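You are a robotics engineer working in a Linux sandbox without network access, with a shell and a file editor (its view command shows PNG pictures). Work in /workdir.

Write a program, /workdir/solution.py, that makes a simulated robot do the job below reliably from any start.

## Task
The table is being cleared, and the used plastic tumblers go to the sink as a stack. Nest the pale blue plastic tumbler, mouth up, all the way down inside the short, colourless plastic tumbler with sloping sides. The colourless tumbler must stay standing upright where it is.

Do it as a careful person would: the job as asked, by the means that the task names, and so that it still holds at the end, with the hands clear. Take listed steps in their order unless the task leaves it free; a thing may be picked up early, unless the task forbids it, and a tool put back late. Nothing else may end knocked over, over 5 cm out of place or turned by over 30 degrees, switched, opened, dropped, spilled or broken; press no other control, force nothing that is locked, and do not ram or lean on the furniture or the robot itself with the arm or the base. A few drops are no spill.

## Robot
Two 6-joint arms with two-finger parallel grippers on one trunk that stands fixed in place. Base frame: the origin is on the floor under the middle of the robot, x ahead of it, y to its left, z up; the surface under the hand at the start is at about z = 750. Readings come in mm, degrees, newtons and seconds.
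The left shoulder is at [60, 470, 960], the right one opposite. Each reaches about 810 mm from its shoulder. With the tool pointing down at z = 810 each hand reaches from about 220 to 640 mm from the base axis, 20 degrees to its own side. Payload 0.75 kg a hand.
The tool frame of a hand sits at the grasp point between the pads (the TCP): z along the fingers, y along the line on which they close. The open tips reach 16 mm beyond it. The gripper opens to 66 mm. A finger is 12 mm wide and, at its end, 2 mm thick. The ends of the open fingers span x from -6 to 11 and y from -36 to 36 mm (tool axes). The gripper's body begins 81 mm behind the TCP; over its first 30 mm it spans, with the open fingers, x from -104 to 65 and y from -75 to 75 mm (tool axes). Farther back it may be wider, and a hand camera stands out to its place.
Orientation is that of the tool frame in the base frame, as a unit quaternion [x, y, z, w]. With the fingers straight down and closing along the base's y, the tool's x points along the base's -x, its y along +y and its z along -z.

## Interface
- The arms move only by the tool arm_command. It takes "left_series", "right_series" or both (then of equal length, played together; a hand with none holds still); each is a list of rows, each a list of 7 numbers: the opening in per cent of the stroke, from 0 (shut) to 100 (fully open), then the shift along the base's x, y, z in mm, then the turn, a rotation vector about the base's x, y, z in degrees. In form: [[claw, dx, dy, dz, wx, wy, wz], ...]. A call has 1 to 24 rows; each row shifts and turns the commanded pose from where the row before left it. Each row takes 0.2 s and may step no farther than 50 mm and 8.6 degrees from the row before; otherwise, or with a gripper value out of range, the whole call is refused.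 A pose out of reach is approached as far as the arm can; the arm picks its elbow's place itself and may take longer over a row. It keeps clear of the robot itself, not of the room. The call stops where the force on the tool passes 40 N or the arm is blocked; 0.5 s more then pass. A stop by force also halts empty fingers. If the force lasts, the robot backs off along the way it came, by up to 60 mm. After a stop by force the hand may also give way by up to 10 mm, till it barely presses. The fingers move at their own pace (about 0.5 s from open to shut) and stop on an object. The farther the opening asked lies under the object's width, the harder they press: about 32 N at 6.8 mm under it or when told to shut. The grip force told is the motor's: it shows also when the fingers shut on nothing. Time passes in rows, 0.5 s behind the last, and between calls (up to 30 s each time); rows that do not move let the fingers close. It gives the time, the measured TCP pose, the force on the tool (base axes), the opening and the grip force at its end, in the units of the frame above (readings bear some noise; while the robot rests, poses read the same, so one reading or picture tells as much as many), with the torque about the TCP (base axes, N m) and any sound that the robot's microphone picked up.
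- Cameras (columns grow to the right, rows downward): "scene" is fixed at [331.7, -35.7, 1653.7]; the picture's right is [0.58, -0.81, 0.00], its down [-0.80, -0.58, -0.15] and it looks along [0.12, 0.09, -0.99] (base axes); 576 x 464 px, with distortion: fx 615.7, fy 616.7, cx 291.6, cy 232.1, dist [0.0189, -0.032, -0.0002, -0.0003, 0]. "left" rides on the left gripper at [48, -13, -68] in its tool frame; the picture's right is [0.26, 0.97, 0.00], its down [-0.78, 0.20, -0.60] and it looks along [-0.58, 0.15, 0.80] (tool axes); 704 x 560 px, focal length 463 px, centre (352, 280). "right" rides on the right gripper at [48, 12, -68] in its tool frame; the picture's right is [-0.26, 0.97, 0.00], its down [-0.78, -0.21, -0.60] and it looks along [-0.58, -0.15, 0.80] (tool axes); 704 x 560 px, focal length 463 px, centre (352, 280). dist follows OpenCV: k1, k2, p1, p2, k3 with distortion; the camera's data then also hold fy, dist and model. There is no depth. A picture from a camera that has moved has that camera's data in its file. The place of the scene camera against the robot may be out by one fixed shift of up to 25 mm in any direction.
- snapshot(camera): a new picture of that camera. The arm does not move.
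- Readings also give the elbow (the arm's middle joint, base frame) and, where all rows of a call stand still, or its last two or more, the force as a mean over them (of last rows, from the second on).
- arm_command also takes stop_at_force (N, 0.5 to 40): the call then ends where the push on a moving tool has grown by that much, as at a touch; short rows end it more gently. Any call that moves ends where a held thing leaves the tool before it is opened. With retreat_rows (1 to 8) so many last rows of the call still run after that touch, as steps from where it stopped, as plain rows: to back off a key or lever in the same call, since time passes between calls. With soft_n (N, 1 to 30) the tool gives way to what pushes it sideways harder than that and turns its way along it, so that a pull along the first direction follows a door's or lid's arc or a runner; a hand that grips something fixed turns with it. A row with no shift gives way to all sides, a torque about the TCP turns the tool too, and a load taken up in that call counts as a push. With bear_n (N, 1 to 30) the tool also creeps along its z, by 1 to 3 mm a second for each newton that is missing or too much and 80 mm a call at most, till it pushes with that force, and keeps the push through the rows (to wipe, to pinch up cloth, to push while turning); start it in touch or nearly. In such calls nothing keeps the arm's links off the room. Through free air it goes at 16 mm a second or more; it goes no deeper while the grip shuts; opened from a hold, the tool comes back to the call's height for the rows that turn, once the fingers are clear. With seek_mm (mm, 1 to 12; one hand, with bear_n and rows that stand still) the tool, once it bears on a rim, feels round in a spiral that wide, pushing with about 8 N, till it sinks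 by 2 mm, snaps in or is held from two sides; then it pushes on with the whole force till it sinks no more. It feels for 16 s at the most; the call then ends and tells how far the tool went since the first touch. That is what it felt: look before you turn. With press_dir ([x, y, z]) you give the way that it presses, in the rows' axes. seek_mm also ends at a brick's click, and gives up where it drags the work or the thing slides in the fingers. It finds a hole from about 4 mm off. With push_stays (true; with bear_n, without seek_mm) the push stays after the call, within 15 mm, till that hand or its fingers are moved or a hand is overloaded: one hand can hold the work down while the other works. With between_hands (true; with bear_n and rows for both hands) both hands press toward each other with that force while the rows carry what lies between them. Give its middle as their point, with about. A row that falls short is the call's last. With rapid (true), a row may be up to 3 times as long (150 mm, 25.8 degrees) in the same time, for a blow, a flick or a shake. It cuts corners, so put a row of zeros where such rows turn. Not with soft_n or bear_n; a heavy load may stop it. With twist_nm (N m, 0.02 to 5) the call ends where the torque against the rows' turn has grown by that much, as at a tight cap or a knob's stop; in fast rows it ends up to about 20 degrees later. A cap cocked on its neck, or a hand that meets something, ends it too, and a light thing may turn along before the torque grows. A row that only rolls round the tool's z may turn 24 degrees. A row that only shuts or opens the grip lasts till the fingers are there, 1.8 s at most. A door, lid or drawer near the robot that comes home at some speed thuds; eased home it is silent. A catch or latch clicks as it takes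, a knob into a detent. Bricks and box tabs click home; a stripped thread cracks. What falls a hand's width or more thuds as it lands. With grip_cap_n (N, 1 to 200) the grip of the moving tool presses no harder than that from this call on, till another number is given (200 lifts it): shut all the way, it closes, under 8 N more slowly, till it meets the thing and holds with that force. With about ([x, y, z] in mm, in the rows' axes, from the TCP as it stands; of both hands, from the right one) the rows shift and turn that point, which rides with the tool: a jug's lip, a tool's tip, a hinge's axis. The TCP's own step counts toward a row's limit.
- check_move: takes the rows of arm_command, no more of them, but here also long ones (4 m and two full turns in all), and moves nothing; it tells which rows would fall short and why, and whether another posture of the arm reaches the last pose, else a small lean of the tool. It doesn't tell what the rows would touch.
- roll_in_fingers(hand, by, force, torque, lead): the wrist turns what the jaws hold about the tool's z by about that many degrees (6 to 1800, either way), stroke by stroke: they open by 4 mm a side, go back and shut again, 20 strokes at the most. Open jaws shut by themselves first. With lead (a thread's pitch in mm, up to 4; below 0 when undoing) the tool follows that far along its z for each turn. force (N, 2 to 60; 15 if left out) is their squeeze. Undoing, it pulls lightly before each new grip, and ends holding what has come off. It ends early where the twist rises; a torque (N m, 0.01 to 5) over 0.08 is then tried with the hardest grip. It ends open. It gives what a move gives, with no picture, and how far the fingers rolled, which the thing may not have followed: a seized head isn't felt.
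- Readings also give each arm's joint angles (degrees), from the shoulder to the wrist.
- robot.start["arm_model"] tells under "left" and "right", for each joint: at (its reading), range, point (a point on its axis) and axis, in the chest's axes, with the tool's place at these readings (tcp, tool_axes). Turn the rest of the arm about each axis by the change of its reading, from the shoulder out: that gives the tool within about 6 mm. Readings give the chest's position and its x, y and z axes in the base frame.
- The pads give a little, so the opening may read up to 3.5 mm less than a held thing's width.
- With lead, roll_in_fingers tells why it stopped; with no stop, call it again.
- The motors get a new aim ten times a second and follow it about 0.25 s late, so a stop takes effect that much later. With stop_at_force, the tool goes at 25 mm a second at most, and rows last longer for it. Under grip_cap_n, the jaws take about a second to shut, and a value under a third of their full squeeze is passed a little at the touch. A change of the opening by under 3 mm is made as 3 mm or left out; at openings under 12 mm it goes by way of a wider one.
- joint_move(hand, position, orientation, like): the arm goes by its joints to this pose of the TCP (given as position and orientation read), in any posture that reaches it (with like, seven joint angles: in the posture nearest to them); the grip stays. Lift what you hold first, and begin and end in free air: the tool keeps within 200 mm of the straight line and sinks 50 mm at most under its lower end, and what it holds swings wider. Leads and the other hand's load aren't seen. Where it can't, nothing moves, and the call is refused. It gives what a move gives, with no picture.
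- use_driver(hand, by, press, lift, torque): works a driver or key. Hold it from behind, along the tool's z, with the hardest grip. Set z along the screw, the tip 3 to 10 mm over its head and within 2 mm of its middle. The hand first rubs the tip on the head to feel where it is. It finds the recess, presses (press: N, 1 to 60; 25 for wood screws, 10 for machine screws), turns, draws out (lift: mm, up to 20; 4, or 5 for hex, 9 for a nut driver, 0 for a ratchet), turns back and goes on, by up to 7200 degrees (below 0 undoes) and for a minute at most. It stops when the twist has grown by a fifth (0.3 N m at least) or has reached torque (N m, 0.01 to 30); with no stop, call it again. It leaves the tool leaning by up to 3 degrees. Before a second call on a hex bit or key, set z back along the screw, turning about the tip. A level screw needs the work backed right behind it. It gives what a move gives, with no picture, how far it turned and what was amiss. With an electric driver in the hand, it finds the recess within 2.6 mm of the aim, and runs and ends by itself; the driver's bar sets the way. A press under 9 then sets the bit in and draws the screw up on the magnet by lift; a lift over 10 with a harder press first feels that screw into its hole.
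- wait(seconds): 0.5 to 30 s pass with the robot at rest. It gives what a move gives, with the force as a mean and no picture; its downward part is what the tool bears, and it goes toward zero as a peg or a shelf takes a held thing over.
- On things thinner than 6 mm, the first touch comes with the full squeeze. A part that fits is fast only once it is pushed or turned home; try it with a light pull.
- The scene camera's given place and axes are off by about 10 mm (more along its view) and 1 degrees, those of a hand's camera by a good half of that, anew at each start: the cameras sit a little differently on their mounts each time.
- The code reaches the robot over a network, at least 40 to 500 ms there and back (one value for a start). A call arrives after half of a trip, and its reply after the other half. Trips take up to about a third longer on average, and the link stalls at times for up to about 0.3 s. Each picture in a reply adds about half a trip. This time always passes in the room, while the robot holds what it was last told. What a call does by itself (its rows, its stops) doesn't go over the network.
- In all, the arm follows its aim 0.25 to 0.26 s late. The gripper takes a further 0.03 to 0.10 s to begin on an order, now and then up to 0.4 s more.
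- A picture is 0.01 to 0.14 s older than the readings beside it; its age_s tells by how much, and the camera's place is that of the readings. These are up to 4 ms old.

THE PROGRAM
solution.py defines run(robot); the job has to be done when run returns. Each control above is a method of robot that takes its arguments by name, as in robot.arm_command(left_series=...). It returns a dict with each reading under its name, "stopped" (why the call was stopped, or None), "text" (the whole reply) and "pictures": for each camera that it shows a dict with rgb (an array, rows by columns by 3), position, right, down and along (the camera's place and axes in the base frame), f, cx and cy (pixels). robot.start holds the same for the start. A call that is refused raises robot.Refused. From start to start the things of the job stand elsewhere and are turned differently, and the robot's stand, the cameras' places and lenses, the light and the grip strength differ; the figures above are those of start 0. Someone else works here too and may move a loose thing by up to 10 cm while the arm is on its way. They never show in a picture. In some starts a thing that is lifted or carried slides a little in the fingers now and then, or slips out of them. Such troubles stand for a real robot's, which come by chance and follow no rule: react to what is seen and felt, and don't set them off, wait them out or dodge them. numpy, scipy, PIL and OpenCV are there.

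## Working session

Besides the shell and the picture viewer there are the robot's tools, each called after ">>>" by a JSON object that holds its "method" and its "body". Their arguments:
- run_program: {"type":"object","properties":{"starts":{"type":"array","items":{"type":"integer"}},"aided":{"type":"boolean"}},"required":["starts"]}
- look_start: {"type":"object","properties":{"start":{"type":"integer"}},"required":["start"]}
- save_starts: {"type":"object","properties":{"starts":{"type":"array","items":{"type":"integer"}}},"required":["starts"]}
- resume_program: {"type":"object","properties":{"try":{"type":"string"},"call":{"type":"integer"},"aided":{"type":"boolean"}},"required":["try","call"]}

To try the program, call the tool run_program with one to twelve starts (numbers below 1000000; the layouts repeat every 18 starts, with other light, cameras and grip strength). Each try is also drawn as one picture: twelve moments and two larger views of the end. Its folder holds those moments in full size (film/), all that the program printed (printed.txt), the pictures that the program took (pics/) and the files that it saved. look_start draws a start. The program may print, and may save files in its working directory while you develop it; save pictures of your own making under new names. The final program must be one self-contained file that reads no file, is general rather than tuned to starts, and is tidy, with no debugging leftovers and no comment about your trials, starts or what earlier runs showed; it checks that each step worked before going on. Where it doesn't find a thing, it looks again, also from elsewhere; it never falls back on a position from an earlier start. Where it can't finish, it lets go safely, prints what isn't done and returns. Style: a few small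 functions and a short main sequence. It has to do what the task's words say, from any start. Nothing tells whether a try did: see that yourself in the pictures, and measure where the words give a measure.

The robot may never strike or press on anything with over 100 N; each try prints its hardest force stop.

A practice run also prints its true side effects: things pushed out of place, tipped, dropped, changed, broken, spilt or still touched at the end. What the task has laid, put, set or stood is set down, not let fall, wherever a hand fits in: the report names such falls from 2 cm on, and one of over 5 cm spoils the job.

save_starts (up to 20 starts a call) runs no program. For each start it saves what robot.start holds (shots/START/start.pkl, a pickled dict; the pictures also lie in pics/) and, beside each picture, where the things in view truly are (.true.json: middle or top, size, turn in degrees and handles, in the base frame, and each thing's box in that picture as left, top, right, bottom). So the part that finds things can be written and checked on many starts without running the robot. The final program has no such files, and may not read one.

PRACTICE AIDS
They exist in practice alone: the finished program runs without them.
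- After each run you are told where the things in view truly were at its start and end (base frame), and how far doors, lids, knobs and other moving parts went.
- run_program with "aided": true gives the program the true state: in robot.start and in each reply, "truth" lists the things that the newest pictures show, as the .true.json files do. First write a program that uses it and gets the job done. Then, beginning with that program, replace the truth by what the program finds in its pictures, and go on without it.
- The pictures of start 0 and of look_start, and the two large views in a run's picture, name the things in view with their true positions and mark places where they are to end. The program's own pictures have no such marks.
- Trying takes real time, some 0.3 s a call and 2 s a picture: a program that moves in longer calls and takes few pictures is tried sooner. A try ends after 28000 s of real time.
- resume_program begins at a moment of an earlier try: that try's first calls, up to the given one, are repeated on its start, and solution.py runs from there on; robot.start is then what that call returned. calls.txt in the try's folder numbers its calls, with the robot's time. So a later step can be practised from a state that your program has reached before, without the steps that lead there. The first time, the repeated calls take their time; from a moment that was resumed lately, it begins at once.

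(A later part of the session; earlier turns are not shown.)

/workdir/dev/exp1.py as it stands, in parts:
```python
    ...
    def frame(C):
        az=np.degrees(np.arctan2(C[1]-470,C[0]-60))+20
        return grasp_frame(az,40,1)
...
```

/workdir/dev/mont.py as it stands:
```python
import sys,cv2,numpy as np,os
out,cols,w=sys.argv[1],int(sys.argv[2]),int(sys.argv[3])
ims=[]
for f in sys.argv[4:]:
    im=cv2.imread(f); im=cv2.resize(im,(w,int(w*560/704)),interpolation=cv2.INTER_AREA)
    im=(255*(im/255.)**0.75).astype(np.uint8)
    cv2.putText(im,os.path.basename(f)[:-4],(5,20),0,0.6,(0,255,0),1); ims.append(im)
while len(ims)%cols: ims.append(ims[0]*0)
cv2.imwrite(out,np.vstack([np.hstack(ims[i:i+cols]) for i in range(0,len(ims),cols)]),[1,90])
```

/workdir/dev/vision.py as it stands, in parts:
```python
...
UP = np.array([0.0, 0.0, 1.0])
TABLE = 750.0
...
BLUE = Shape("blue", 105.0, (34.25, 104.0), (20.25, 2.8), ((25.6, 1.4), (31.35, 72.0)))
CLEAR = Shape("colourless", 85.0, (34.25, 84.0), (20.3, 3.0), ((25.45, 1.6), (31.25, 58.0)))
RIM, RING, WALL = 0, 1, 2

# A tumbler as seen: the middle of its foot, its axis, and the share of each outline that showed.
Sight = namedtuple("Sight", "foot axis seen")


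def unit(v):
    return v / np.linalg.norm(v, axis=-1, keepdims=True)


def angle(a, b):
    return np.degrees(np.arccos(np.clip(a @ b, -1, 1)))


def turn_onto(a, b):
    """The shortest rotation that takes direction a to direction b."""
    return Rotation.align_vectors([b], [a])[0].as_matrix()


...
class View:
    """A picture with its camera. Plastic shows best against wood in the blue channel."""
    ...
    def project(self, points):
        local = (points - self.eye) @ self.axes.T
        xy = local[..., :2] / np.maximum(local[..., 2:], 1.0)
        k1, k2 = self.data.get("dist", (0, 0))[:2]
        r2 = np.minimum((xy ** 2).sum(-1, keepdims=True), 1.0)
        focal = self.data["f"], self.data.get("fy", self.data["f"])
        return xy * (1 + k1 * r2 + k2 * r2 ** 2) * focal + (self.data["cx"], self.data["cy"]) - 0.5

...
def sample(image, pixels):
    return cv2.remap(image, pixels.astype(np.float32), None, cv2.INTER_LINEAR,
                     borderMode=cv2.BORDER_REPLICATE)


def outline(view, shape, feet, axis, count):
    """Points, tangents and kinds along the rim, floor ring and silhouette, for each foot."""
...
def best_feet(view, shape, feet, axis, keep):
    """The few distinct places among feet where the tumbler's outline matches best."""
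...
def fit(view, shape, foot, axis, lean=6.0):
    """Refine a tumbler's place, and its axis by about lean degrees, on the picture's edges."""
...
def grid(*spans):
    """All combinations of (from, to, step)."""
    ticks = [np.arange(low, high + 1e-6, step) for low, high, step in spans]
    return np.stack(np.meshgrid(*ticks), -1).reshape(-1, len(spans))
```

```bash
cd /workdir; python3 -c "
import pickle; l=pickle.load(open('runs/002_start1/log.pkl','rb')); print(list(l[0][2].keys()))"
cat > dev/rest.py <<'E'


def best_fit(view, shape, starts, lean):
    sights = [fit(view, shape, foot, axis, lean) for foot, axis in starts]
    return max(sights, key=lambda sight: sight.seen.sum(), default=None)


def convincing(sight):
    return sight is not None and sight.seen[RIM] > 0.5 and sight.seen.sum() > 1.65


def find_near(view, shape, foot, axis, spread, lean=0.0):
    """The tumbler within spread of an expected place and lean degrees of an axis, or None."""
    sight = fit(view, shape, foot, axis)
    if sight.seen.sum() > 2.3:
        return sight
    middle = foot + shape.height / 2 * axis
    ray = np.linalg.svd(unit(middle - view.eye)[None])[2]
    middles = middle + grid((-20, 20, 10), (-spread, spread, 2.5), (-spread, spread, 2.5)) @ ray
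    starts = [(foot, axis)]
    for tilt in grid((-lean, lean, 5), (-lean, lean, 5)) @ np.linalg.svd(axis[None])[2][1:]:
        tilted = Rotation.from_rotvec(tilt, degrees=True).apply(axis)
        feet = best_feet(view, shape, middles - shape.height / 2 * tilted, tilted, 1 if lean else 3)
        starts += [(found, tilted) for found in feet]
    sight = best_fit(view, shape, starts, 6.0)
    sight = fit(view, shape, sight.foot, sight.axis)
    return sight if convincing(sight) else None


def tint(view, shape, sight):
    """How much bluer it is just inside the silhouette than just outside."""
    pixels = view.project(outline(view, shape, sight.foot[None], sight.axis, 48)[0][0])
    hull = cv2.convexHull(pixels.astype(np.float32))[:, 0]
    middle = view.project(sight.foot + 0.6 * shape.height * sight.axis)
    colours = np.log(sample(view.rgb, middle + np.multiply.outer([0.85, 1.15], hull - middle)) + 3)
    inside, outside = colours[..., 2] - colours[..., 0]
    return np.median(inside - 0.5 * outside)


def standing_tumblers(view, fixed_camera):
    """The tumblers standing anywhere on the table in this picture, by shape."""
    lean, heights = (1.5, (0, 0, 1)) if fixed_camera else (6.0, (-15, 15, 15))
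    feet = grid((130, 700, 2.5), (-470, 470, 2.5), heights) + TABLE * UP
    found = []
    for foot in best_feet(view, CLEAR, feet, UP, 5) + best_feet(view, BLUE, feet, UP, 5):
        first = best_fit(view, CLEAR, [(foot, UP)], lean), best_fit(view, BLUE, [(foot, UP)], lean)
        shape, sight = max(zip((CLEAR, BLUE), first), key=lambda pair: pair[1].seen.sum())
        if not convincing(sight):
            continue
        top = sight.foot + shape.height * sight.axis
        clear, blue = (fit(view, s, top - s.height * sight.axis, sight.axis, lean) for s in (CLEAR, BLUE))
        blueness = (tint(view, shape, sight) - 0.2 + 0.2 * (blue.seen.sum() - clear.seen.sum())
                    + 0.02 * (angle(clear.axis, UP) - angle(blue.axis, UP)))
        found.append((sight.seen.sum(), BLUE, blue) if blueness > 0 else (sight.seen.sum(), CLEAR, clear))
    return {shape: on_table(sight.foot) for _, shape, sight in sorted(found, key=lambda f: f[0])}


def on_table(point):
    return np.array([point[0], point[1], TABLE])


# ---------------------------------------------------------------- moving

class Trouble(Exception):
    """A step did not work."""


class Hand:
    """One arm with its gripper and camera."""

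    def __init__(self, robot, name):
        self.robot, self.name, self.side = robot, name, 1 if name == "left" else -1
        self.shoulder = np.array([60.0, 470.0 * self.side, 960.0])
        self.claw = 100.0
        self.read(robot.start)

    def read(self, reply):
        self.position = np.array(reply[self.name + "_position"])
        self.rotation = Rotation.from_quat(reply[self.name + "_orientation"]).as_matrix()
        self.opening = reply[self.name + "_opening"]
        return reply

    def view(self):
        return View(self.read(self.robot.snapshot(camera=self.name))["pictures"][self.name])

    def play(self, rows):
        for first in range(0, len(rows), 24):
            reply = self.read(self.robot.arm_command(**{self.name + "_series": rows[first:first + 24]}))
            if reply["stopped"]:
                raise Trouble(f"the {self.name} hand was stopped: {reply['stopped']}")

    def shift(self, way, turn=np.eye(3), pace=30.0):
        """Shift and turn the tool, by at most pace in a row."""
        turn = Rotation.from_matrix(turn).as_rotvec(degrees=True)
        count = int(max(np.linalg.norm(way) / pace, np.linalg.norm(turn) / 7)) + 1
        self.play([[self.claw, *(np.r_[way, turn] / count).tolist()]] * count)

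    def move(self, position, rotation, within=None, pace=30.0):
        """Go straight to a pose; with within, make up for the soft joints till that near."""
        for _ in range(3):
            self.shift(position - self.position, rotation @ self.rotation.T, pace)
            if within is None or np.linalg.norm(position - self.position) < within:
                return

    def swing(self, position, rotation):
        """Go to a pose by the joints, through free air."""
        reply = self.read(self.robot.joint_move(
            hand=self.name, position=position.tolist(),
            orientation=Rotation.from_matrix(rotation).as_quat().tolist(),
            like=self.joints(position, rotation)[0].tolist()))
        if reply["stopped"]:
            raise Trouble(f"the {self.name} hand was stopped: {reply['stopped']}")

    def grip(self, opening):
        self.claw = 100.0 * opening / 66
        self.play([[self.claw, 0, 0, 0, 0, 0, 0]] * 3)

    def holds(self):
        return self.claw == 0 and self.opening > 1.5

    def joints(self, position, rotation):
        """Joint angles for a pose, and the length that the arm has to spare there."""
        upper, fore = 305.9, 300.0
        wrist = position - 199.7 * rotation[:, 2] - self.shoulder
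        span = np.clip(np.linalg.norm(wrist), 50, upper + fore - 0.1)
        waist = np.arctan2(wrist[1], wrist[0])
        lift = (np.arctan2(np.hypot(*wrist[:2]), wrist[2])
                - np.arccos((upper ** 2 + span ** 2 - fore ** 2) / (2 * upper * span)))
        bend = np.arccos((span ** 2 - upper ** 2 - fore ** 2) / (2 * upper * fore))
        forearm = Rotation.from_euler("ZY", [waist, lift + bend])
        roll, pitch, spin = (forearm.inv() * Rotation.from_matrix(rotation)).as_euler("ZYZ")
        angles = np.degrees([waist, lift, 0, bend, roll, pitch, spin])
        angles[[0, 4, 6]] *= -self.side
        return angles + (0, -11.2, 0, 11.2, 0, 0, 0), upper + fore - np.linalg.norm(wrist)

    def ease(self, position, rotation):
        """Roughly the degrees left to the nearest joint limit or singular posture."""
        (_, lift, _, bend, roll, pitch, spin), spare = self.joints(position, rotation)
        return min((spare - 8) / 2.5, 66 - lift, lift + 60, 165 - bend, 120 - abs(roll),
                   pitch - 10, 120 - pitch, 170 - abs(spin))

    def aimed(self, eye, target):
        """The pose that puts the camera at eye, looking at target, with the hand above it."""
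        along = unit(target - eye)
        right = unit(np.cross(UP, along))
        mount = np.array([[0.256, 0.967, 0], [-0.775, 0.205, -0.597], [-0.577, 0.153, 0.802]])
        mount *= np.outer([self.side, 1, 1], [1, self.side, 1])
        axes = np.column_stack([right, np.cross(along, right), along])
        rotation = Rotation.from_matrix(axes @ mount).as_matrix()
        return eye - rotation @ (47.7, -12.7 * self.side, -68.2), rotation

    def park(self):
        """Up and out to its own side, fingers down and open."""
        self.claw = 100.0
        if self.position[2] < 1000:
            self.shift((1020 - self.position[2]) * UP)
        self.swing(np.array([320.0, 380.0 * self.side, 1090.0]), np.diag([-1.0, 1.0, -1.0]))


# ---------------------------------------------------------------- planning

# A carry: the hand, its lean from the vertical, and the way its wrist is wound.
Carry = namedtuple("Carry", "hand lean wind")


def pinch(carry, foot, heading):
    """The pose in which the fingers straddle the wall of the blue tumbler standing at foot.

    The tool leans towards heading with its camera on top, so that this looks into the mouth.
    """
    heading, lean, flare = np.radians([heading, carry.lean, WALL_FLARE])
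    ahead = np.array([np.cos(heading), np.sin(heading), 0])
    outward = carry.hand.side * np.cross(UP, ahead)
    wall = np.cos(flare) * UP + np.sin(flare) * outward
    x, z = np.sin(lean) * wall + np.cos(lean) * ahead, np.sin(lean) * ahead - np.cos(lean) * wall
    return foot + PINCH_HEIGHT * UP + PINCH_RADIUS * outward, np.column_stack([x, np.cross(z, x), z])


def best_heading(carry, foot, other=None):
    """The ease and heading of the best pinch between foot and the carrying height over it."""
    hand, options = carry.hand, []
    bearing = np.degrees(np.arctan2(*(foot - hand.shoulder)[1::-1]))
    for swerve in range(-100, 101, 10):
        position, rotation = pinch(carry, foot, bearing + swerve)
        poses = [(position + rise * UP, rotation) for rise in (0, TABLE + CARRY_HEIGHT - foot[2])]
        ease = min(min(hand.ease(*pose), carry.wind * hand.joints(*pose)[0][6]) for pose in poses)
        if other is not None:
            body = position + GRIPPER @ rotation.T - other
            gaps = np.maximum(np.hypot(body[:, 0], body[:, 1]) - 35, body[:, 2] - CLEAR.height)
            ease = min(ease, gaps.min() - 12)
        options.append((min(ease, EASY) - abs(swerve - 20 * hand.side) / 100, bearing + swerve))
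    return max(options)


def best_carry(hands, blue, goal, clear):
    """The ease of the best carry from blue to goal, and that carry."""
    options = []
    for carry in (Carry(hand, lean, wind) for hand in hands for lean in (30, 40, 50) for wind in (-1, 1)):
        ease = min(best_heading(carry, blue, clear)[0],
                   best_heading(carry, goal, None if goal[2] > TABLE else clear)[0])
        options.append((ease - abs(carry.lean - 40) / 20, carry))
    return max(options, key=lambda option: option[0])


def relay_spot(hands, first, blue, clear):
    """A free place that the first hands can bring the blue tumbler to, and any can take it on from."""
    spots = [spot for spot in grid((350, 430, 80), (-160, 160, 80), (TABLE, TABLE, 1))
             if np.linalg.norm(spot - clear) > 150]
    return max(spots, key=lambda spot: min(best_carry(first, blue, spot, clear)[0],
                                           best_carry(hands, spot, clear + SEAT * UP, clear)[0]))


def watch_pose(watcher, clear, carrier_heading):
    """A pose for the free hand from which its camera sees both tumblers from the side."""
    options = []
    for bearing in range(0, 360, 10):
        way = np.array([np.cos(np.radians(bearing)), np.sin(np.radians(bearing)), 0])
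        eye = clear + 235 * way + 270 * UP
        pose = watcher.aimed(eye, clear + 105 * UP)
        apart = (watcher.side * (bearing - carrier_heading)) % 360
        ease = min(watcher.ease(*pose), (eye[0] - 200) / 4, apart, (125 - apart) / 2)
        options.append((min(ease, EASY) + 3 * way[1] * watcher.side, pose))
    return max(options, key=lambda option: option[0])[1]


# ---------------------------------------------------------------- steps

def survey(robot, hands, wanted, picture=None):
    """Where the wanted tumblers stand: by the scene camera, then with the hands moved away."""
    def scene():
        return View(robot.snapshot(camera="scene")["pictures"]["scene"])

    found = standing_tumblers(View(picture) if picture else scene(), True)
    free = [hand for hand in hands if not hand.holds()]
    if not found.keys() >= wanted:
        for hand in free:
            hand.park()
        found |= standing_tumblers(scene(), True)
    for x, y in ((420, 100), (300, -50), (520, -100)):
        for hand in free:
            if found.keys() >= wanted:
                return found
            hand.swing(*hand.aimed(np.array([330.0, 280.0 * hand.side, 1170.0]),
                                   np.array([x, y * hand.side, TABLE + 50])))
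            found = standing_tumblers(hand.view(), False) | found
            hand.park()
    if not found.keys() >= wanted:
        raise Trouble("a tumbler was not seen standing on the table")
    return found


def pick_up(carry, blue, clear):
    """Pinch the blue tumbler's wall, steered by the hand's own camera. Gives the pose of the pinch."""
    hand = carry.hand
    heading = best_heading(carry, blue, clear)[1]
    position, rotation = pinch(carry, blue, heading)
    hand.swing(position + (CARRY_HEIGHT + 10) * UP, rotation)
    sight, spread = Sight(blue, UP, None), 50
    for _ in range(8):
        view = hand.view()
        sight = find_near(view, BLUE, sight.foot, sight.axis, spread)
        if sight is None:
            raise Trouble("the blue tumbler is not where it was seen")
        level = turn_onto(sight.axis, UP)
        foot = hand.position + level @ (sight.foot - hand.position)
        position, rotation = pinch(carry, foot, heading)
        way = position - hand.position
        miss = np.linalg.norm(way[:2])
        log("pick", way, sight.axis * 57.3, sight.seen)
        if way[2] > -5 and miss < 7:
            break
        hand.claw, spread = 60.0, 25
        rise = 0 if way[2] > -65 and miss < 6 else 50 if miss < 15 else 70
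        hand.move(position + rise * UP, level.T @ rotation, pace=15)
    else:
        raise Trouble("the fingers did not get to the blue tumbler's wall")
    pose = hand.position, hand.rotation
    hand.grip(0)
    if not hand.holds():
        raise Trouble("the fingers shut on nothing")
    hand.move(pose[0] + (TABLE + CARRY_HEIGHT - blue[2]) * UP, pose[1], within=12)
    log("held", hand.opening)
    return foot, pose[1].T @ (sight.foot - pose[0]), pose[1].T @ sight.axis


def carry_over(carry, goal, other=None):
    heading = best_heading(carry, goal, other)[1]
    carry.hand.move(*pinch(carry, on_table(goal) + CARRY_HEIGHT * UP, heading), within=15)
    if not carry.hand.holds():
        raise Trouble("the blue tumbler slipped out")
    return heading


def let_go(hand):
    hand.grip(24)
    hand.shift(90 * UP, pace=15)


def lower_in(carrier, watcher, clear, foot_in_hand, axis_in_hand):
    """Bring the held tumbler upright over the colourless one and down to its seat."""
    target = find_near(watcher.view(), CLEAR, clear, UP, 60)
    if target is None:
        raise Trouble("the colourless tumbler is not where it was seen")
    error, skew, spread, lean, stuck, last = np.zeros(3), np.eye(3), 45, 5, 0, None
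    for _ in range(20):
        view = watcher.view()
        foot, axis = carrier.position + carrier.rotation @ foot_in_hand, carrier.rotation @ axis_in_hand
        blue = find_near(view, BLUE, foot + error, skew @ axis, spread, lean)
        if blue is None:
            raise Trouble("the blue tumbler is not seen in the fingers")
        error, skew, spread = blue.foot - foot, turn_onto(axis, blue.axis), 20
        level = turn_onto(target.axis, UP)
        now = find_near(view, CLEAR, target.foot, target.axis, 20)
        offset = level @ (blue.foot - target.foot)
        if now is not None and offset[2] > CLEAR.height:
            target = now
        height, miss, tilt = offset[2], np.linalg.norm(offset[:2]), angle(blue.axis, target.axis)
        log("lower", offset, level @ blue.axis * 57.3, blue.seen, None if now is None else (now.foot - target.foot, now.seen), truth=1)
        stuck = stuck + 1 if last is not None and height < 50 and last - height < 1 else 0
        last = height
        if height < SEAT - 10 or stuck == 2:
            return target, blue
        if height > CLEAR.height and (miss > 3 or tilt > 2.5 or height > CLEAR.height + 25):
            goal = CLEAR.height + (12 if miss < 12 and tilt < 6 else 28)
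        else:
            goal = max(min(SEAT, height - 4), height - 24)
        turn = turn_onto(level @ blue.axis, UP)
        lever = carrier.position - foot
        carrier.shift(goal * UP - offset + turn @ lever - lever, turn, pace=10)
    raise Trouble("the blue tumbler did not go down")


def run(robot):
    hands = Hand(robot, "left"), Hand(robot, "right")
    found = survey(robot, hands, {BLUE, CLEAR}, robot.start["pictures"]["scene"])
    blue, clear = found[BLUE], found[CLEAR]
    ease, carry = best_carry(hands, blue, clear + SEAT * UP, clear)
    log("plan", blue, clear, ease, carry.hand.name, carry[1:])
    carrier = carry.hand
    watcher = hands[carrier is hands[0]]
    watcher.park()
    foot, foot_in_hand, axis_in_hand = pick_up(carry, blue, clear)
    clear = on_table(clear + foot - blue)
    heading = carry_over(carry, clear + SEAT * UP)
    watcher.swing(*watch_pose(watcher, clear, heading))
    target, blue = lower_in(carrier, watcher, clear, foot_in_hand, axis_in_hand)
    let_go(carrier)
    view = watcher.view()
    target = find_near(view, CLEAR, target.foot, target.axis, 20)
    blue = find_near(view, BLUE, blue.foot, blue.axis, 20, 5)
    log("end", turn_onto(target.axis, UP) @ (blue.foot - target.foot), angle(blue.axis, target.axis), target.seen, blue.seen, truth=1)
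E
python3 - <<'E'
s=open('/workdir/dev/vision.py').read()
s=s.replace('''RIM, RING, WALL = 0, 1, 2
''','''RIM, RING, WALL = 0, 1, 2

SEAT = 32.0            # the blue foot wedges on the colourless wall this far above the table
CARRY_HEIGHT = 120.0   # of the blue foot above the table
PINCH_HEIGHT, PINCH_RADIUS, WALL_FLARE = 95.0, 32.5, 3.5
EASY = 15.0            # degrees to spare in every joint are enough
# Points on the outside of the fingers and the gripper's body, in the tool frame.
GRIPPER = np.array([(x, y, z) for z in (-81, -130) for x, y in
                    ((-104, -40), (-104, 40), (-40, -75), (-40, 75), (-40, 0), (65, -75), (65, 75))]
                   + [(-10, y, z) for y, z in ((-25, 16), (25, 16), (-45, -30), (45, -30))], float)
''')
open('/workdir/dev/vision.py','w').write(s)
E
cat vision.py dev/rest.py 2>/dev/null >/dev/null; cat dev/vision.py dev/rest.py > dev/main.py
cat > dev/hook.py <<'E'


import pickle, time, traceback
np.set_printoptions(precision=1, suppress=True, linewidth=250)
_last = {}
def _fmt(a):
    if isinstance(a, np.ndarray):
        return '[' + ' '.join(f'{x:.2f}' if np.abs(a).max() <= 1 else f'{x:.1f}' for x in a.ravel()) + ']'
    if isinstance(a, float): return f'{a:.1f}'
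    if isinstance(a, tuple): return '(' + ' '.join(map(_fmt, a)) + ')'
    return str(a)
def log(*a, truth=0):
    t = ''
    if truth and _last.get('truth'):
        T = {o['name'].split()[0]: o for o in _last['truth']}
        if 'blue' in T and 'short' in T:
            b, s = T['blue'], T['short']
            t = f"| T mid {np.array(b['centre']) - np.r_[s['centre'][:2], 802.5]} tilt {b['tilt']} {s['tilt']} s {s['centre'][:2]}"
    _lines.append(' '.join([f"{_last.get('n', 0)}@{_last.get('clock', 0)}", *map(_fmt, a), t]))
_lines = []
class _Proxy:
    def __init__(s, r): s._r = r; s.start = r.start; s.Refused = r.Refused; s.calls = []
    def __getattr__(s, n):
        f = getattr(s._r, n)
        def g(**k):
            try: out = f(**k)
            except Exception as e:
                log('REFUSED', n, e); raise
            s.calls.append((n, k, {a: b for a, b in out.items() if a != 'pictures'}))
            _last.update(clock=out.get('clock'), n=len(s.calls))
            if out.get('pictures'): _last['truth'] = out.get('truth')
            if out.get('stopped'): log('STOPPED', n, out['stopped'])
            if 'sound' in out['text'] or 'heard' in out['text']: log('SOUND', [l for l in out['text'].split('\n') if 'sound' in l or 'heard' in l])
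            return out
        return g
_run = run
def run(robot):
    p = _Proxy(robot)
    try: _run(p)
    except Exception: _lines.append(traceback.format_exc()[-600:]); print(_lines[-1][-200:])
    pickle.dump(p.calls, open('calls.pkl', 'wb'))
    open('log.txt', 'w').write('\n'.join(_lines) + '\n')
E
cat > dev/build.sh <<'E'
cd /workdir; cat dev/main.py dev/hook.py > solution.py
E
sh dev/build.sh; cat > dev/t6.py <<'E'
import sys; sys.path.insert(0,'/workdir'); from solution import *
import json
class R: pass
for i in range(18):
    r=R(); r.start=pickle.load(open(f'/workdir/shots/{i}/start.pkl','rb'))
    T={o['name'].split()[0]:on_table(o['centre']) for o in json.load(open(f'/workdir/shots/{i}/pics/000_scene.true.json'))['things']}
    hands=Hand(r,'left'),Hand(r,'right'); t=time.time()
    b,c=T['blue'],T['short']; e,carry=best_carry(hands,b,c+SEAT*UP,c)
    h1,h2=best_heading(carry,b,c),best_heading(carry,c+SEAT*UP); w=hands[carry.hand is hands[0]]; wp=watch_pose(w,c,h2[1])
    print(i,round(e,1),carry.hand.name,carry[1:],np.array(h1),np.array(h2),carry.hand.joints(*pinch(carry,b,h1[1]))[0][4:],carry.hand.joints(*pinch(carry,c+32*UP,h2[1]))[0][4:],wp[0]-c,round(w.ease(*wp)),round(time.time()-t,1))
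E
python3 dev/t6.py
```

```text
['stopped', 'text', 'taken', 'truth', 'pictures']
0 4.8 left (50, -1) [14.9 -2.7] [  5.3 -28.3] [-99.2  25.2 -52.5] [ -29.6   29.6 -137. ] [   0.1 -166.8  220.7] 19 0.3
1 14.8 left (40, -1) [14.8 -2.2] [ 14.9 -30.4] [-69.6  28.5 -71.1] [ -40.5   29.  -114.6] [   0.1 -166.8  220.7] 52 0.3
2 14.3 left (50, -1) [14.8 -3. ] [ 14.9 -12.7] [-96.5  35.8 -40.8] [ -52.3   30.5 -105.8] [ -28.9 -164.2  220.7] 15 0.3
3 14.8 left (40, -1) [14.8 -0.9] [ 14.9 -33.2] [-72.6  28.1 -67.3] [ -44.    27.1 -110.5] [   0.1 -166.8  220.7] 50 0.3
4 14.5 left (40, -1) [14.8 -4.6] [ 14.5 -52. ] [-58.2  30.9 -85.2] [ -19.2   33.4 -145.7] [   0.1 -166.8  220.7] 33 0.3
5 14.8 right (40, -1) [14.9 24.8] [14.8  4.2] [ -38.6   30.1 -117. ] [-64.5  30.1 -76.4] [  0.1 166.8 220.7] 19 0.3
6 14.8 left (40, -1) [ 14.8 -26.4] [ 14.9 -19.9] [-72.6  28.1 -67.5] [ -43.4   27.4 -111.3] [   0.1 -166.8  220.7] 39 0.3
7 14.8 right (40, -1) [14.9 28.2] [14.8  0.8] [ -43.5   27.1 -111.2] [-73.1  30.5 -62.9] [-28.9 164.2 220.7] 10 0.3
8 14.3 left (50, -1) [14.8  2.5] [ 14.9 -34.3] [-100.9   37.6  -33. ] [ -52.5   30.5 -105.6] [   0.1 -166.8  220.7] 49 0.3
9 14.8 left (40, -1) [ 14.8 -17.3] [ 15.  -49.3] [-81.7  28.  -55.4] [ -25.2   25.2 -138.8] [   0.1 -166.8  220.7] 38 0.3
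10 -2.0 right (50, -1) [-1.5 28.8] [14.9  8.2] [ -28.    31.2 -138.9] [-102.6   26.7  -47.3] [-57.  156.7 220.7] 15 0.3
11 14.8 left (40, -1) [ 14.8 -14.4] [ 15.  -47.6] [-69.9  28.4 -70.9] [ -21.8   29.3 -142.7] [   0.1 -166.8  220.7] 41 0.3
12 14.9 left (40, -1) [ 14.9 -19.4] [ 15.  -45.7] [ -40.2   29.  -115. ] [ -21.    30.5 -143.7] [   0.1 -166.8  220.7] 46 0.3
13 14.8 left (40, -1) [14.8 14.8] [ 14.9 -29.3] [-73.8  28.1 -65.9] [ -47.7   25.5 -106.3] [   0.1 -166.8  220.7] 51 0.3
14 14.8 left (40, -1) [14.8 -7.9] [ 15.  -51.3] [-86.8  28.7 -47.9] [ -22.4   28.5 -142. ] [   0.1 -166.8  220.7] 34 0.2
15 14.8 left (40, -1) [14.8  0.6] [ 15.  -32.9] [-68.2  28.7 -72.9] [ -19.5   32.8 -145.3] [   0.1 -166.8  220.7] 45 0.2
16 14.9 left (40, -1) [14.9 -9.3] [ 14.9 -27.5] [ -45.4   26.2 -109.1] [ -40.    29.3 -115.2] [   0.1 -166.8  220.7] 54 0.3
17 14.8 right (40, -1) [15. 34.] [14.8 -2.6] [ -23.6   26.9 -140.6] [-67.7  29.8 -72. ] [-28.9 164.2 220.7] 7 0.3
```

```bash
cd /workdir; sed -i 's/View(self.read(self.robot.snapshot(camera=self.name))\["pictures"\]/View(self.robot.snapshot(camera=self.name)["pictures"]/' dev/main.py; rm dev/rest.py; sh dev/build.sh
```

```text
(no output)
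```

>>> {"method": "run_program", "body": {"starts": [1,5,0], "aided": true}}

```text
start 1: the program ran to its end; ended at 41 s after 29 calls; force stops 0; side effects: none; picture: runs/006_start1/film.png
truly, at the start (base frame, mm): blue plastic tumbler middle [417.0, 146.0, 803.0], turned -169.0 degrees; short plastic tumbler middle [355.0, -50.0, 793.0], turned -179.0 degrees
truly, at the end (base frame, mm): blue plastic tumbler middle [355.0, -54.0, 835.0], turned 169.0 degrees; short plastic tumbler middle [356.0, -55.0, 793.0], turned -180.0 degrees; rice crumb middle [550.0, -248.0, 753.0], turned 50.0 degrees; rice crumb middle [557.0, -182.0, 753.0], turned 120.0 degrees; rice crumb middle [562.0, -226.0, 753.0], turned -90.0 degrees; rice crumb middle [590.0, -202.0, 753.0], turned -20.0 degrees; rice crumb middle [622.0, -214.0, 753.0], turned -170.0 degrees

start 5: the program ran to its end; ended at 37 s after 32 calls; force stops 0; side effects: none; picture: runs/006_start5/film.png
truly, at the start (base frame, mm): blue plastic tumbler middle [427.0, 51.0, 803.0], turned -108.0 degrees; short plastic tumbler middle [384.0, -155.0, 793.0], turned -66.0 degrees; rice crumb middle [557.0, -182.0, 753.0], turned 120.0 degrees; rice crumb middle [550.0, -248.0, 753.0], turned 50.0 degrees; rice crumb middle [562.0, -226.0, 753.0], turned -90.0 degrees; rice crumb middle [590.0, -202.0, 753.0], turned -20.0 degrees
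truly, at the end (base frame, mm): blue plastic tumbler middle [384.0, -153.0, 835.0], turned -143.0 degrees; short plastic tumbler middle [385.0, -153.0, 793.0], turned -66.0 degrees; rice crumb middle [557.0, -182.0, 753.0], turned 120.0 degrees; rice crumb middle [562.0, -226.0, 753.0], turned -90.0 degrees; rice crumb middle [590.0, -202.0, 753.0], turned -20.0 degrees; rice crumb middle [622.0, -214.0, 753.0], turned -170.0 degrees; dirty spoon middle [730.0, -311.0, 766.0], turned 1.0 degrees; swirl plate middle [710.0, -342.0, 761.0], turned -90.0 degrees; dish rag middle [669.0, 264.0, 753.0], its own corners [[570.0, 370.0, 754.0], [652.0, 122.0, 754.0], [762.0, 159.0, 755.0], [684.0, 404.0, 753.0]], 99% lying open

start 0: the program ran to its end; ended at 28 s after 17 calls; force stops 0; side effects: beaker is still touched; picture: runs/006_start0/film.png
truly, at the start (base frame, mm): blue plastic tumbler middle [510.0, 181.0, 803.0], turned -12.0 degrees; short plastic tumbler middle [543.0, -73.0, 793.0], turned 19.0 degrees; rice crumb middle [607.0, -232.0, 753.0], turned 120.0 degrees; rice crumb middle [612.0, -276.0, 753.0], turned -90.0 degrees; rice crumb middle [600.0, -298.0, 753.0], turned 50.0 degrees; rice crumb middle [640.0, -252.0, 753.0], turned -20.0 degrees
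truly, at the end (base frame, mm): blue plastic tumbler middle [564.0, -76.0, 927.0], turned -9.0 degrees; short plastic tumbler middle [543.0, -73.0, 793.0], turned 19.0 degrees; rice crumb middle [672.0, -264.0, 753.0], turned -170.0 degrees; flower mug middle [834.0, 64.0, 798.0], turned 73.0 degrees; dirty teaspoon middle [813.0, -246.0, 790.0], turned -104.0 degrees; swirl plate middle [760.0, -392.0, 761.0], turned -90.0 degrees; blue pattern bowl middle [828.0, -215.0, 776.0], turned -90.0 degrees; dirty teaspoon middle [844.0, -247.0, 790.0], turned -64.0 degrees; dish rag middle [719.0, 214.0, 753.0], its own corners [[620.0, 320.0, 754.0], [702.0, 72.0, 754.0], [812.0, 109.0, 755.0], [734.0, 354.0, 753.0]], 99% lying open; empty sachet middle [836.0, 210.0, 756.0], its own corners [[798.0, 220.0, 750.0], [836.0, 171.0, 751.0], [873.0, 201.0, 750.0], [836.0, 249.0, 750.0]], 100% lying open
^^^^^^^^^^^^^^^^^^^^^^^^^^
  File "solution.py", line 503, in lower_in
    raise Trouble("the blue tumbler is not seen in the fingers")
<run_path>.Trouble: the blue tumbler is not seen in the fingers
```

```bash
cd /workdir; for d in $(ls -d runs/* | tail -3); do echo $d; cat $d/log.txt; done
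```

```text
runs/006_start0
0@0 plan [488.2 170.3 750.0] [517.9 -84.1 750.0] 7.9 left (50 -1) 
3@None pick [30.5 26.2 -135.9] [2.6 0.8 57.2] [1.00 1.00 0.33] 
5@None pick [3.3 -0.7 -67.3] [2.1 1.0 57.3] [0.61 0.85 0.67] 
7@None pick [-0.0 1.9 -48.8] [2.0 0.9 57.3] [0.61 0.83 0.68] 
9@None pick [0.7 2.8 -4.8] [1.2 0.4 57.3] [0.68 0.44 0.99] 
12@21.2 held 5.8 
Traceback (most recent call last):
  File "solution.py", line 583, in run
    try: _run(p)
         ~~~~^^^
  File "solution.py", line 539, in run
    target, blue = lower_in(carrier, watcher, clear, foot_in_hand, axis_in_hand)
                   ~~~~~~~~^^^^^^^^^^^^^^^^^^^^^^^^^^^^^^^^^^^^^^^^^^^^^^^^^^^^^
  File "solution.py", line 503, in lower_in
    raise Trouble("the blue tumbler is not seen in the fingers")
<run_path>.Trouble: the blue tumbler is not seen in the fingers

runs/006_start1
0@0 plan [422.2 130.0 750.0] [359.9 -64.6 750.0] 14.8 left (40 -1) 
3@None pick [-3.9 11.7 -127.3] [-0.4 0.5 57.3] [1.00 0.98 0.00] 
5@None pick [-1.1 2.7 -51.0] [-0.2 0.5 57.3] [0.69 0.96 0.32] 
7@None pick [-0.3 -1.4 -1.7] [-0.0 0.5 57.3] [0.74 0.73 0.92] 
10@17.3 held 7.5 
14@None lower [5.2 -2.2 127.3] [-1.9 4.0 57.1] [0.61 0.69 0.97] ([0.00 0.00 0.00] [0.99 0.83 1.00]) | T mid [  3.    1.  128.5] tilt 5 0 s [355.0, -50.0]
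16@None lower [1.6 1.2 98.7] [-0.3 0.4 57.3] [0.76 0.54 1.00] ([0.00 0.00 0.00] [0.95 0.81 1.00]) | T mid [  1.    0.  100.5] tilt 0 0 s [355.0, -50.0]
18@None lower [1.3 -1.2 80.3] [-0.3 0.3 57.3] [0.72 0.54 0.97] ([0.02 0.12 0.02] [0.97 0.94 1.00]) | T mid [ 0.  -3.  80.5] tilt 0 0 s [355.0, -50.0]
20@None lower [-0.7 0.9 56.0] [-0.1 -0.3 57.3] [0.72 0.50 0.92] ([0.10 -0.02 -0.02] [0.95 0.88 1.00]) | T mid [-1.  -1.  57.5] tilt 0 0 s [355.0, -50.0]
22@None lower [-1.7 -1.8 32.1] [-0.0 0.2 57.3] [0.74 0.81 0.54] ([-1.4 -2.8 0.3] [0.91 0.65 1.00]) | T mid [ 0.   0.  32.5] tilt 0 0 s [353.0, -53.0]
24@None lower [-0.9 -2.7 32.0] [-0.1 0.3 57.3] [0.72 0.81 0.56] ([-0.6 -3.7 0.4] [0.90 0.50 1.00]) | T mid [ 0.   0.  32.5] tilt 1 0 s [354.0, -54.0]
26@None lower [0.9 -3.2 31.4] [-0.4 0.8 57.3] [0.76 0.25 0.76] ([0.6 -4.5 0.1] [0.89 0.60 1.00]) | T mid [-1.   1.  32.5] tilt 1 0 s [356.0, -55.0]
29@None end [0.3 1.1 31.1] 0.8 [0.94 0.67 1.00] [0.95 0.31 0.76] | T mid [-1.   1.  32.5] tilt 1 0 s [356.0, -55.0]
runs/006_start5
0@0 plan [413.9 48.0 750.0] [369.6 -157.5 750.0] 14.8 right (40 -1) 
3@None pick [10.1 6.0 -106.8] [-3.3 2.9 57.1] [0.93 0.92 0.57] 
5@None pick [-2.6 -2.5 -56.6] [-3.1 3.1 57.1] [0.61 0.94 0.29] 
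7@None pick [-2.2 1.3 -0.1] [-3.1 2.9 57.1] [0.67 0.31 0.92] 
10@16.0 held 3.9 
15@None lower [8.3 -6.1 115.7] [-1.4 -2.5 57.2] [0.80 0.79 0.89] ([0.00 0.00 0.00] [1.00 0.88 1.00]) | T mid [  7.   -8.  116.5] tilt 3 0 s [384.0, -155.0]
17@None lower [-1.5 -7.6 93.1] [0.2 0.9 57.3] [0.68 0.69 0.99] ([0.00 0.00 0.00] [0.90 0.92 1.00]) | T mid [-2.  -6.  94.5] tilt 1 0 s [384.0, -155.0]
19@None lower [0.6 -0.4 96.9] [-0.2 0.1 57.3] [0.71 0.79 1.00] ([0.00 0.00 0.00] [0.92 0.90 1.00]) | T mid [ 0.   1.  98.5] tilt 0 0 s [384.0, -155.0]
21@None lower [3.6 5.7 79.5] [-0.9 -1.1 57.3] [0.84 0.60 0.78] ([-0.04 -0.03 0.38] [0.86 0.92 1.00]) | T mid [ 3.   5.  80.5] tilt 1 1 s [384.0, -154.0]
23@None lower [4.8 1.5 56.2] [-2.7 -1.0 57.2] [0.85 0.54 0.83] ([-0.09 0.16 0.50] [0.92 0.96 1.00]) | T mid [ 1.   1.  56.5] tilt 3 2 s [385.0, -154.0]
25@None lower [-1.9 -2.4 31.8] [-0.1 0.5 57.3] [0.85 0.29 0.65] ([-2.4 -0.9 -0.0] [0.92 0.75 1.00]) | T mid [ 0.   0.  32.5] tilt 0 0 s [382.0, -156.0]
27@None lower [-0.2 -1.3 31.1] [0.0 -0.1 57.3] [0.89 0.19 0.67] ([-1.3 0.5 -0.1] [0.92 0.79 1.00]) | T mid [ 0.   0.  32.5] tilt 0 1 s [383.0, -155.0]
29@None lower [1.3 0.6 30.8] [0.0 -0.5 57.3] [0.88 0.31 0.68] ([0.4 2.3 -0.1] [0.93 0.71 1.00]) | T mid [ 0.  -1.  32.5] tilt 1 1 s [385.0, -153.0]
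32@None end [0.6 -1.3 31.0] 0.8 [0.92 0.77 1.00] [0.99 0.27 0.69] | T mid [-1.   0.  32.5] tilt 1 0 s [385.0, -153.0]
```

```bash
cd /workdir/runs/006_start0; ls pics | grep png | tr '\n' ' '; python3 /workdir/dev/mont.py /workdir/v/a.jpg 2 704 $(ls pics/*right.png | tail -1) film/$(ls film | tail -1)
```

```text
000_left.png 000_right.png 000_scene.png 004_left.png 007_left.png 009_left.png 011_left.png 020_right.png 021_right.png 
```

View /workdir/v/a.jpg

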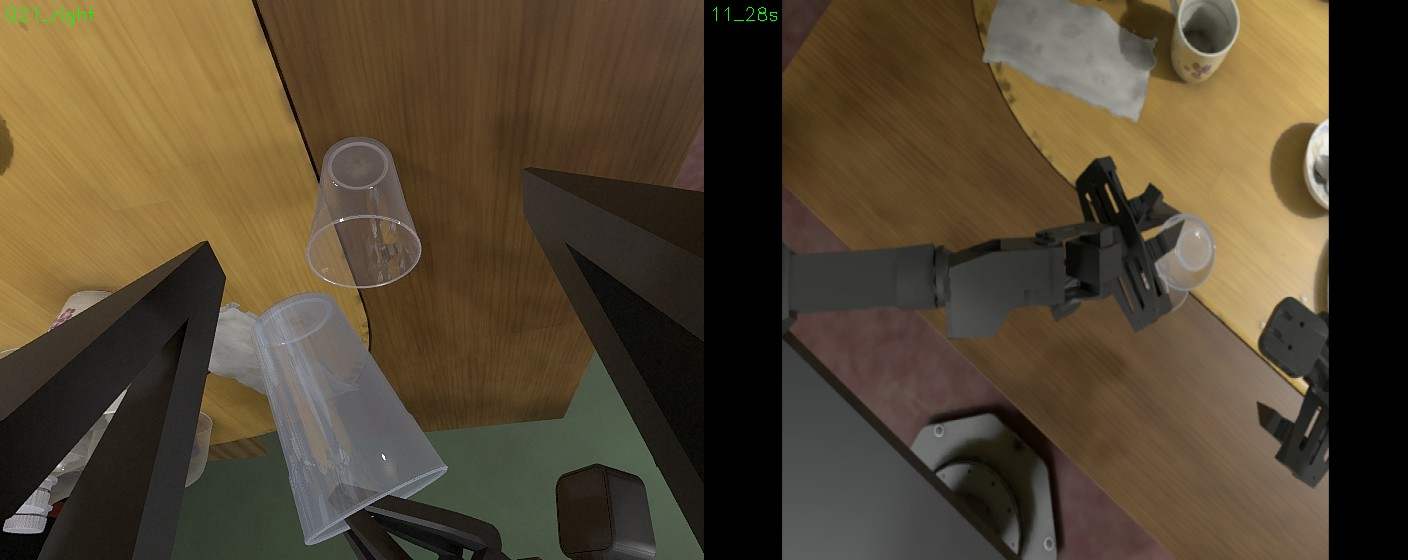

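```bash
cd /workdir; cut -c1-150 runs/006_start0/calls.txt; python3 - <<'E'
import pickle
for n,k,o in pickle.load(open('runs/006_start0/calls.pkl','rb')):
    if n!='snapshot': print(n,o['clock'],o['left_position'],o['left_opening'],o['left_finger_force'],o['left_joint angles'],o['left_force'])
E
cat > dev/exp3.py <<'E'
def run(robot):
    h=Hand(robot,'left')
    def T(tag):
        o=[o for o in robot.snapshot(camera='left')['truth'] if 'blue p' in o['name']][0]; print(tag,o['centre'],o['tilt'],h.opening,h.position)
    T('start'); h.grip(0); T('shut'); h.grip(0); T('shut')
    for k in range(4): h.shift(35*UP); T('up')
    for k in range(3): h.grip(0); T('still')
E
cat dev/main.py dev/exp3.py > solution.py
```

```text
1 5.5 s joint_move
2 8.4 s joint_move
3 8.7 s snapshot
4 11.2 s arm_command
5 11.6 s snapshot
6 13.6 s arm_command
7 13.9 s snapshot
8 15.8 s arm_command
9 16.1 s snapshot
10 18.0 s arm_command
11 20.2 s arm_command
12 21.2 s arm_command
13 23.8 s arm_command
14 24.8 s arm_command
15 27.0 s joint_move
16 27.3 s snapshot
17 28.1 s snapshot
joint_move 5.5 [307.8, 176.8, 1107.2] 66.0 0.1 [49.8, 6.1, 0.0, 73.4, 0.0, 101.2, 49.8] [-2.7, 1.6, -2.8]
joint_move 8.4 [490.3, 202.0, 973.6] 66.0 0.1 [41.6, 9.7, 0.0, 108.8, -58.1, 30.1, -97.5] [0.1, -2.8, 6.1]
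arm_command 11.2 [519.5, 229.4, 906.9] 40.0 0.1 [34.7, 17.5, 0.0, 110.9, -70.3, 19.9, -87.4] [-0.2, -1.8, 6.1]
arm_command 13.6 [523.5, 227.4, 888.8] 40.0 0.0 [34.7, 20.3, 0.0, 111.4, -82.0, 19.0, -74.2] [1.9, -2.5, 4.6]
arm_command 15.8 [523.7, 227.4, 844.9] 40.0 0.0 [34.6, 26.3, 0.0, 112.6, -104.1, 19.0, -51.1] [2.7, -1.1, 6.5]
arm_command 18.0 [523.6, 227.5, 844.5] 13.8 32.0 [34.7, 26.4, 0.0, 112.7, -104.5, 19.4, -50.5] [0.7, 0.1, 9.0]
arm_command 20.2 [519.6, 232.3, 937.0] 5.8 32.3 [34.3, 14.2, 0.0, 107.9, -51.5, 23.7, -107.6] [-1.3, 0.7, -9.3]
arm_command 21.2 [525.4, 229.2, 965.0] 5.8 32.5 [34.3, 12.1, 0.0, 106.6, -51.2, 23.8, -107.5] [-0.3, 2.1, -7.7]
arm_command 23.8 [570.7, -29.5, 979.2] 5.0 32.1 [48.4, 48.4, 0.0, 43.9, -23.0, 39.6, -144.9] [-18.7, 23.8, -5.2]
arm_command 24.8 [566.8, -29.1, 967.1] 5.0 31.8 [48.5, 48.6, 0.0, 44.9, -22.1, 39.8, -145.7] [6.7, -7.1, 5.6]
joint_move 27.0 [565.8, -29.3, 965.5] 5.0 32.1 [48.5, 48.7, 0.0, 45.1, -22.2, 39.8, -145.7] [4.9, -5.3, 4.1]
```

```bash
cd /workdir; python3 - <<'E'
import cv2,numpy as np,pickle
# back-project hand pictures onto the plane of each finger's inner face (nominal mount)
ims=[]
for i,h in ((3,'left'),(0,'right')):
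    st=pickle.load(open(f'shots/{i}/start.pkl','rb')); im=st['pictures'][h]['rgb'][:,:,::-1]; im=(255*(im/255.)**.55).astype(np.uint8)
    s=1 if h=='left' else -1
    M=np.array([[.256*s,.967,0],[-.775,.205*s,-.597],[-.577,.153*s,.802]]); e=np.array([47.7,-12.7*s,-68.2])
    for y in (-33,33):
        X,Zz=np.meshgrid(np.arange(-40,40,.18),np.arange(30,-60,-.18))
        P=(np.stack([X,X*0+y,Zz],-1)-e)@M.T; uv=P[...,:2]/P[...,2:]*463.1+(351.5,279.5)
        o=cv2.remap(im,uv.astype(np.float32),None,1)
        for x in range(-40,40,10): cv2.line(o,(int((x+40)/.18),0),(int((x+40)/.18),999),(0,255,0) if x==0 else (0,120,0),1)
        for z in range(30,-60,-10): cv2.line(o,(0,int((30-z)/.18)),(999,int((30-z)/.18)),(0,255,0) if z==0 else (0,120,0),1)
        ims.append(o)
a=np.hstack(ims)
b=cv2.imread('runs/002_start1/pics/049_right.png')[370:560,290:520]; b=cv2.resize((255*(b/255.)**.55).astype(np.uint8),None,fx=3,fy=3,interpolation=2)
c=pickle.load(open(f'shots/3/start.pkl','rb'))['pictures']['left']['rgb'][:,:,::-1]; c=(255*(c/255.)**.55).astype(np.uint8)
B=np.zeros((570,a.shape[1],3),np.uint8); B[:,:690]=b; B[:560,700:1404]=c
cv2.imwrite('v/a.jpg',np.vstack([a,B]),[1,90])
E
```

```text
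(no output)
```

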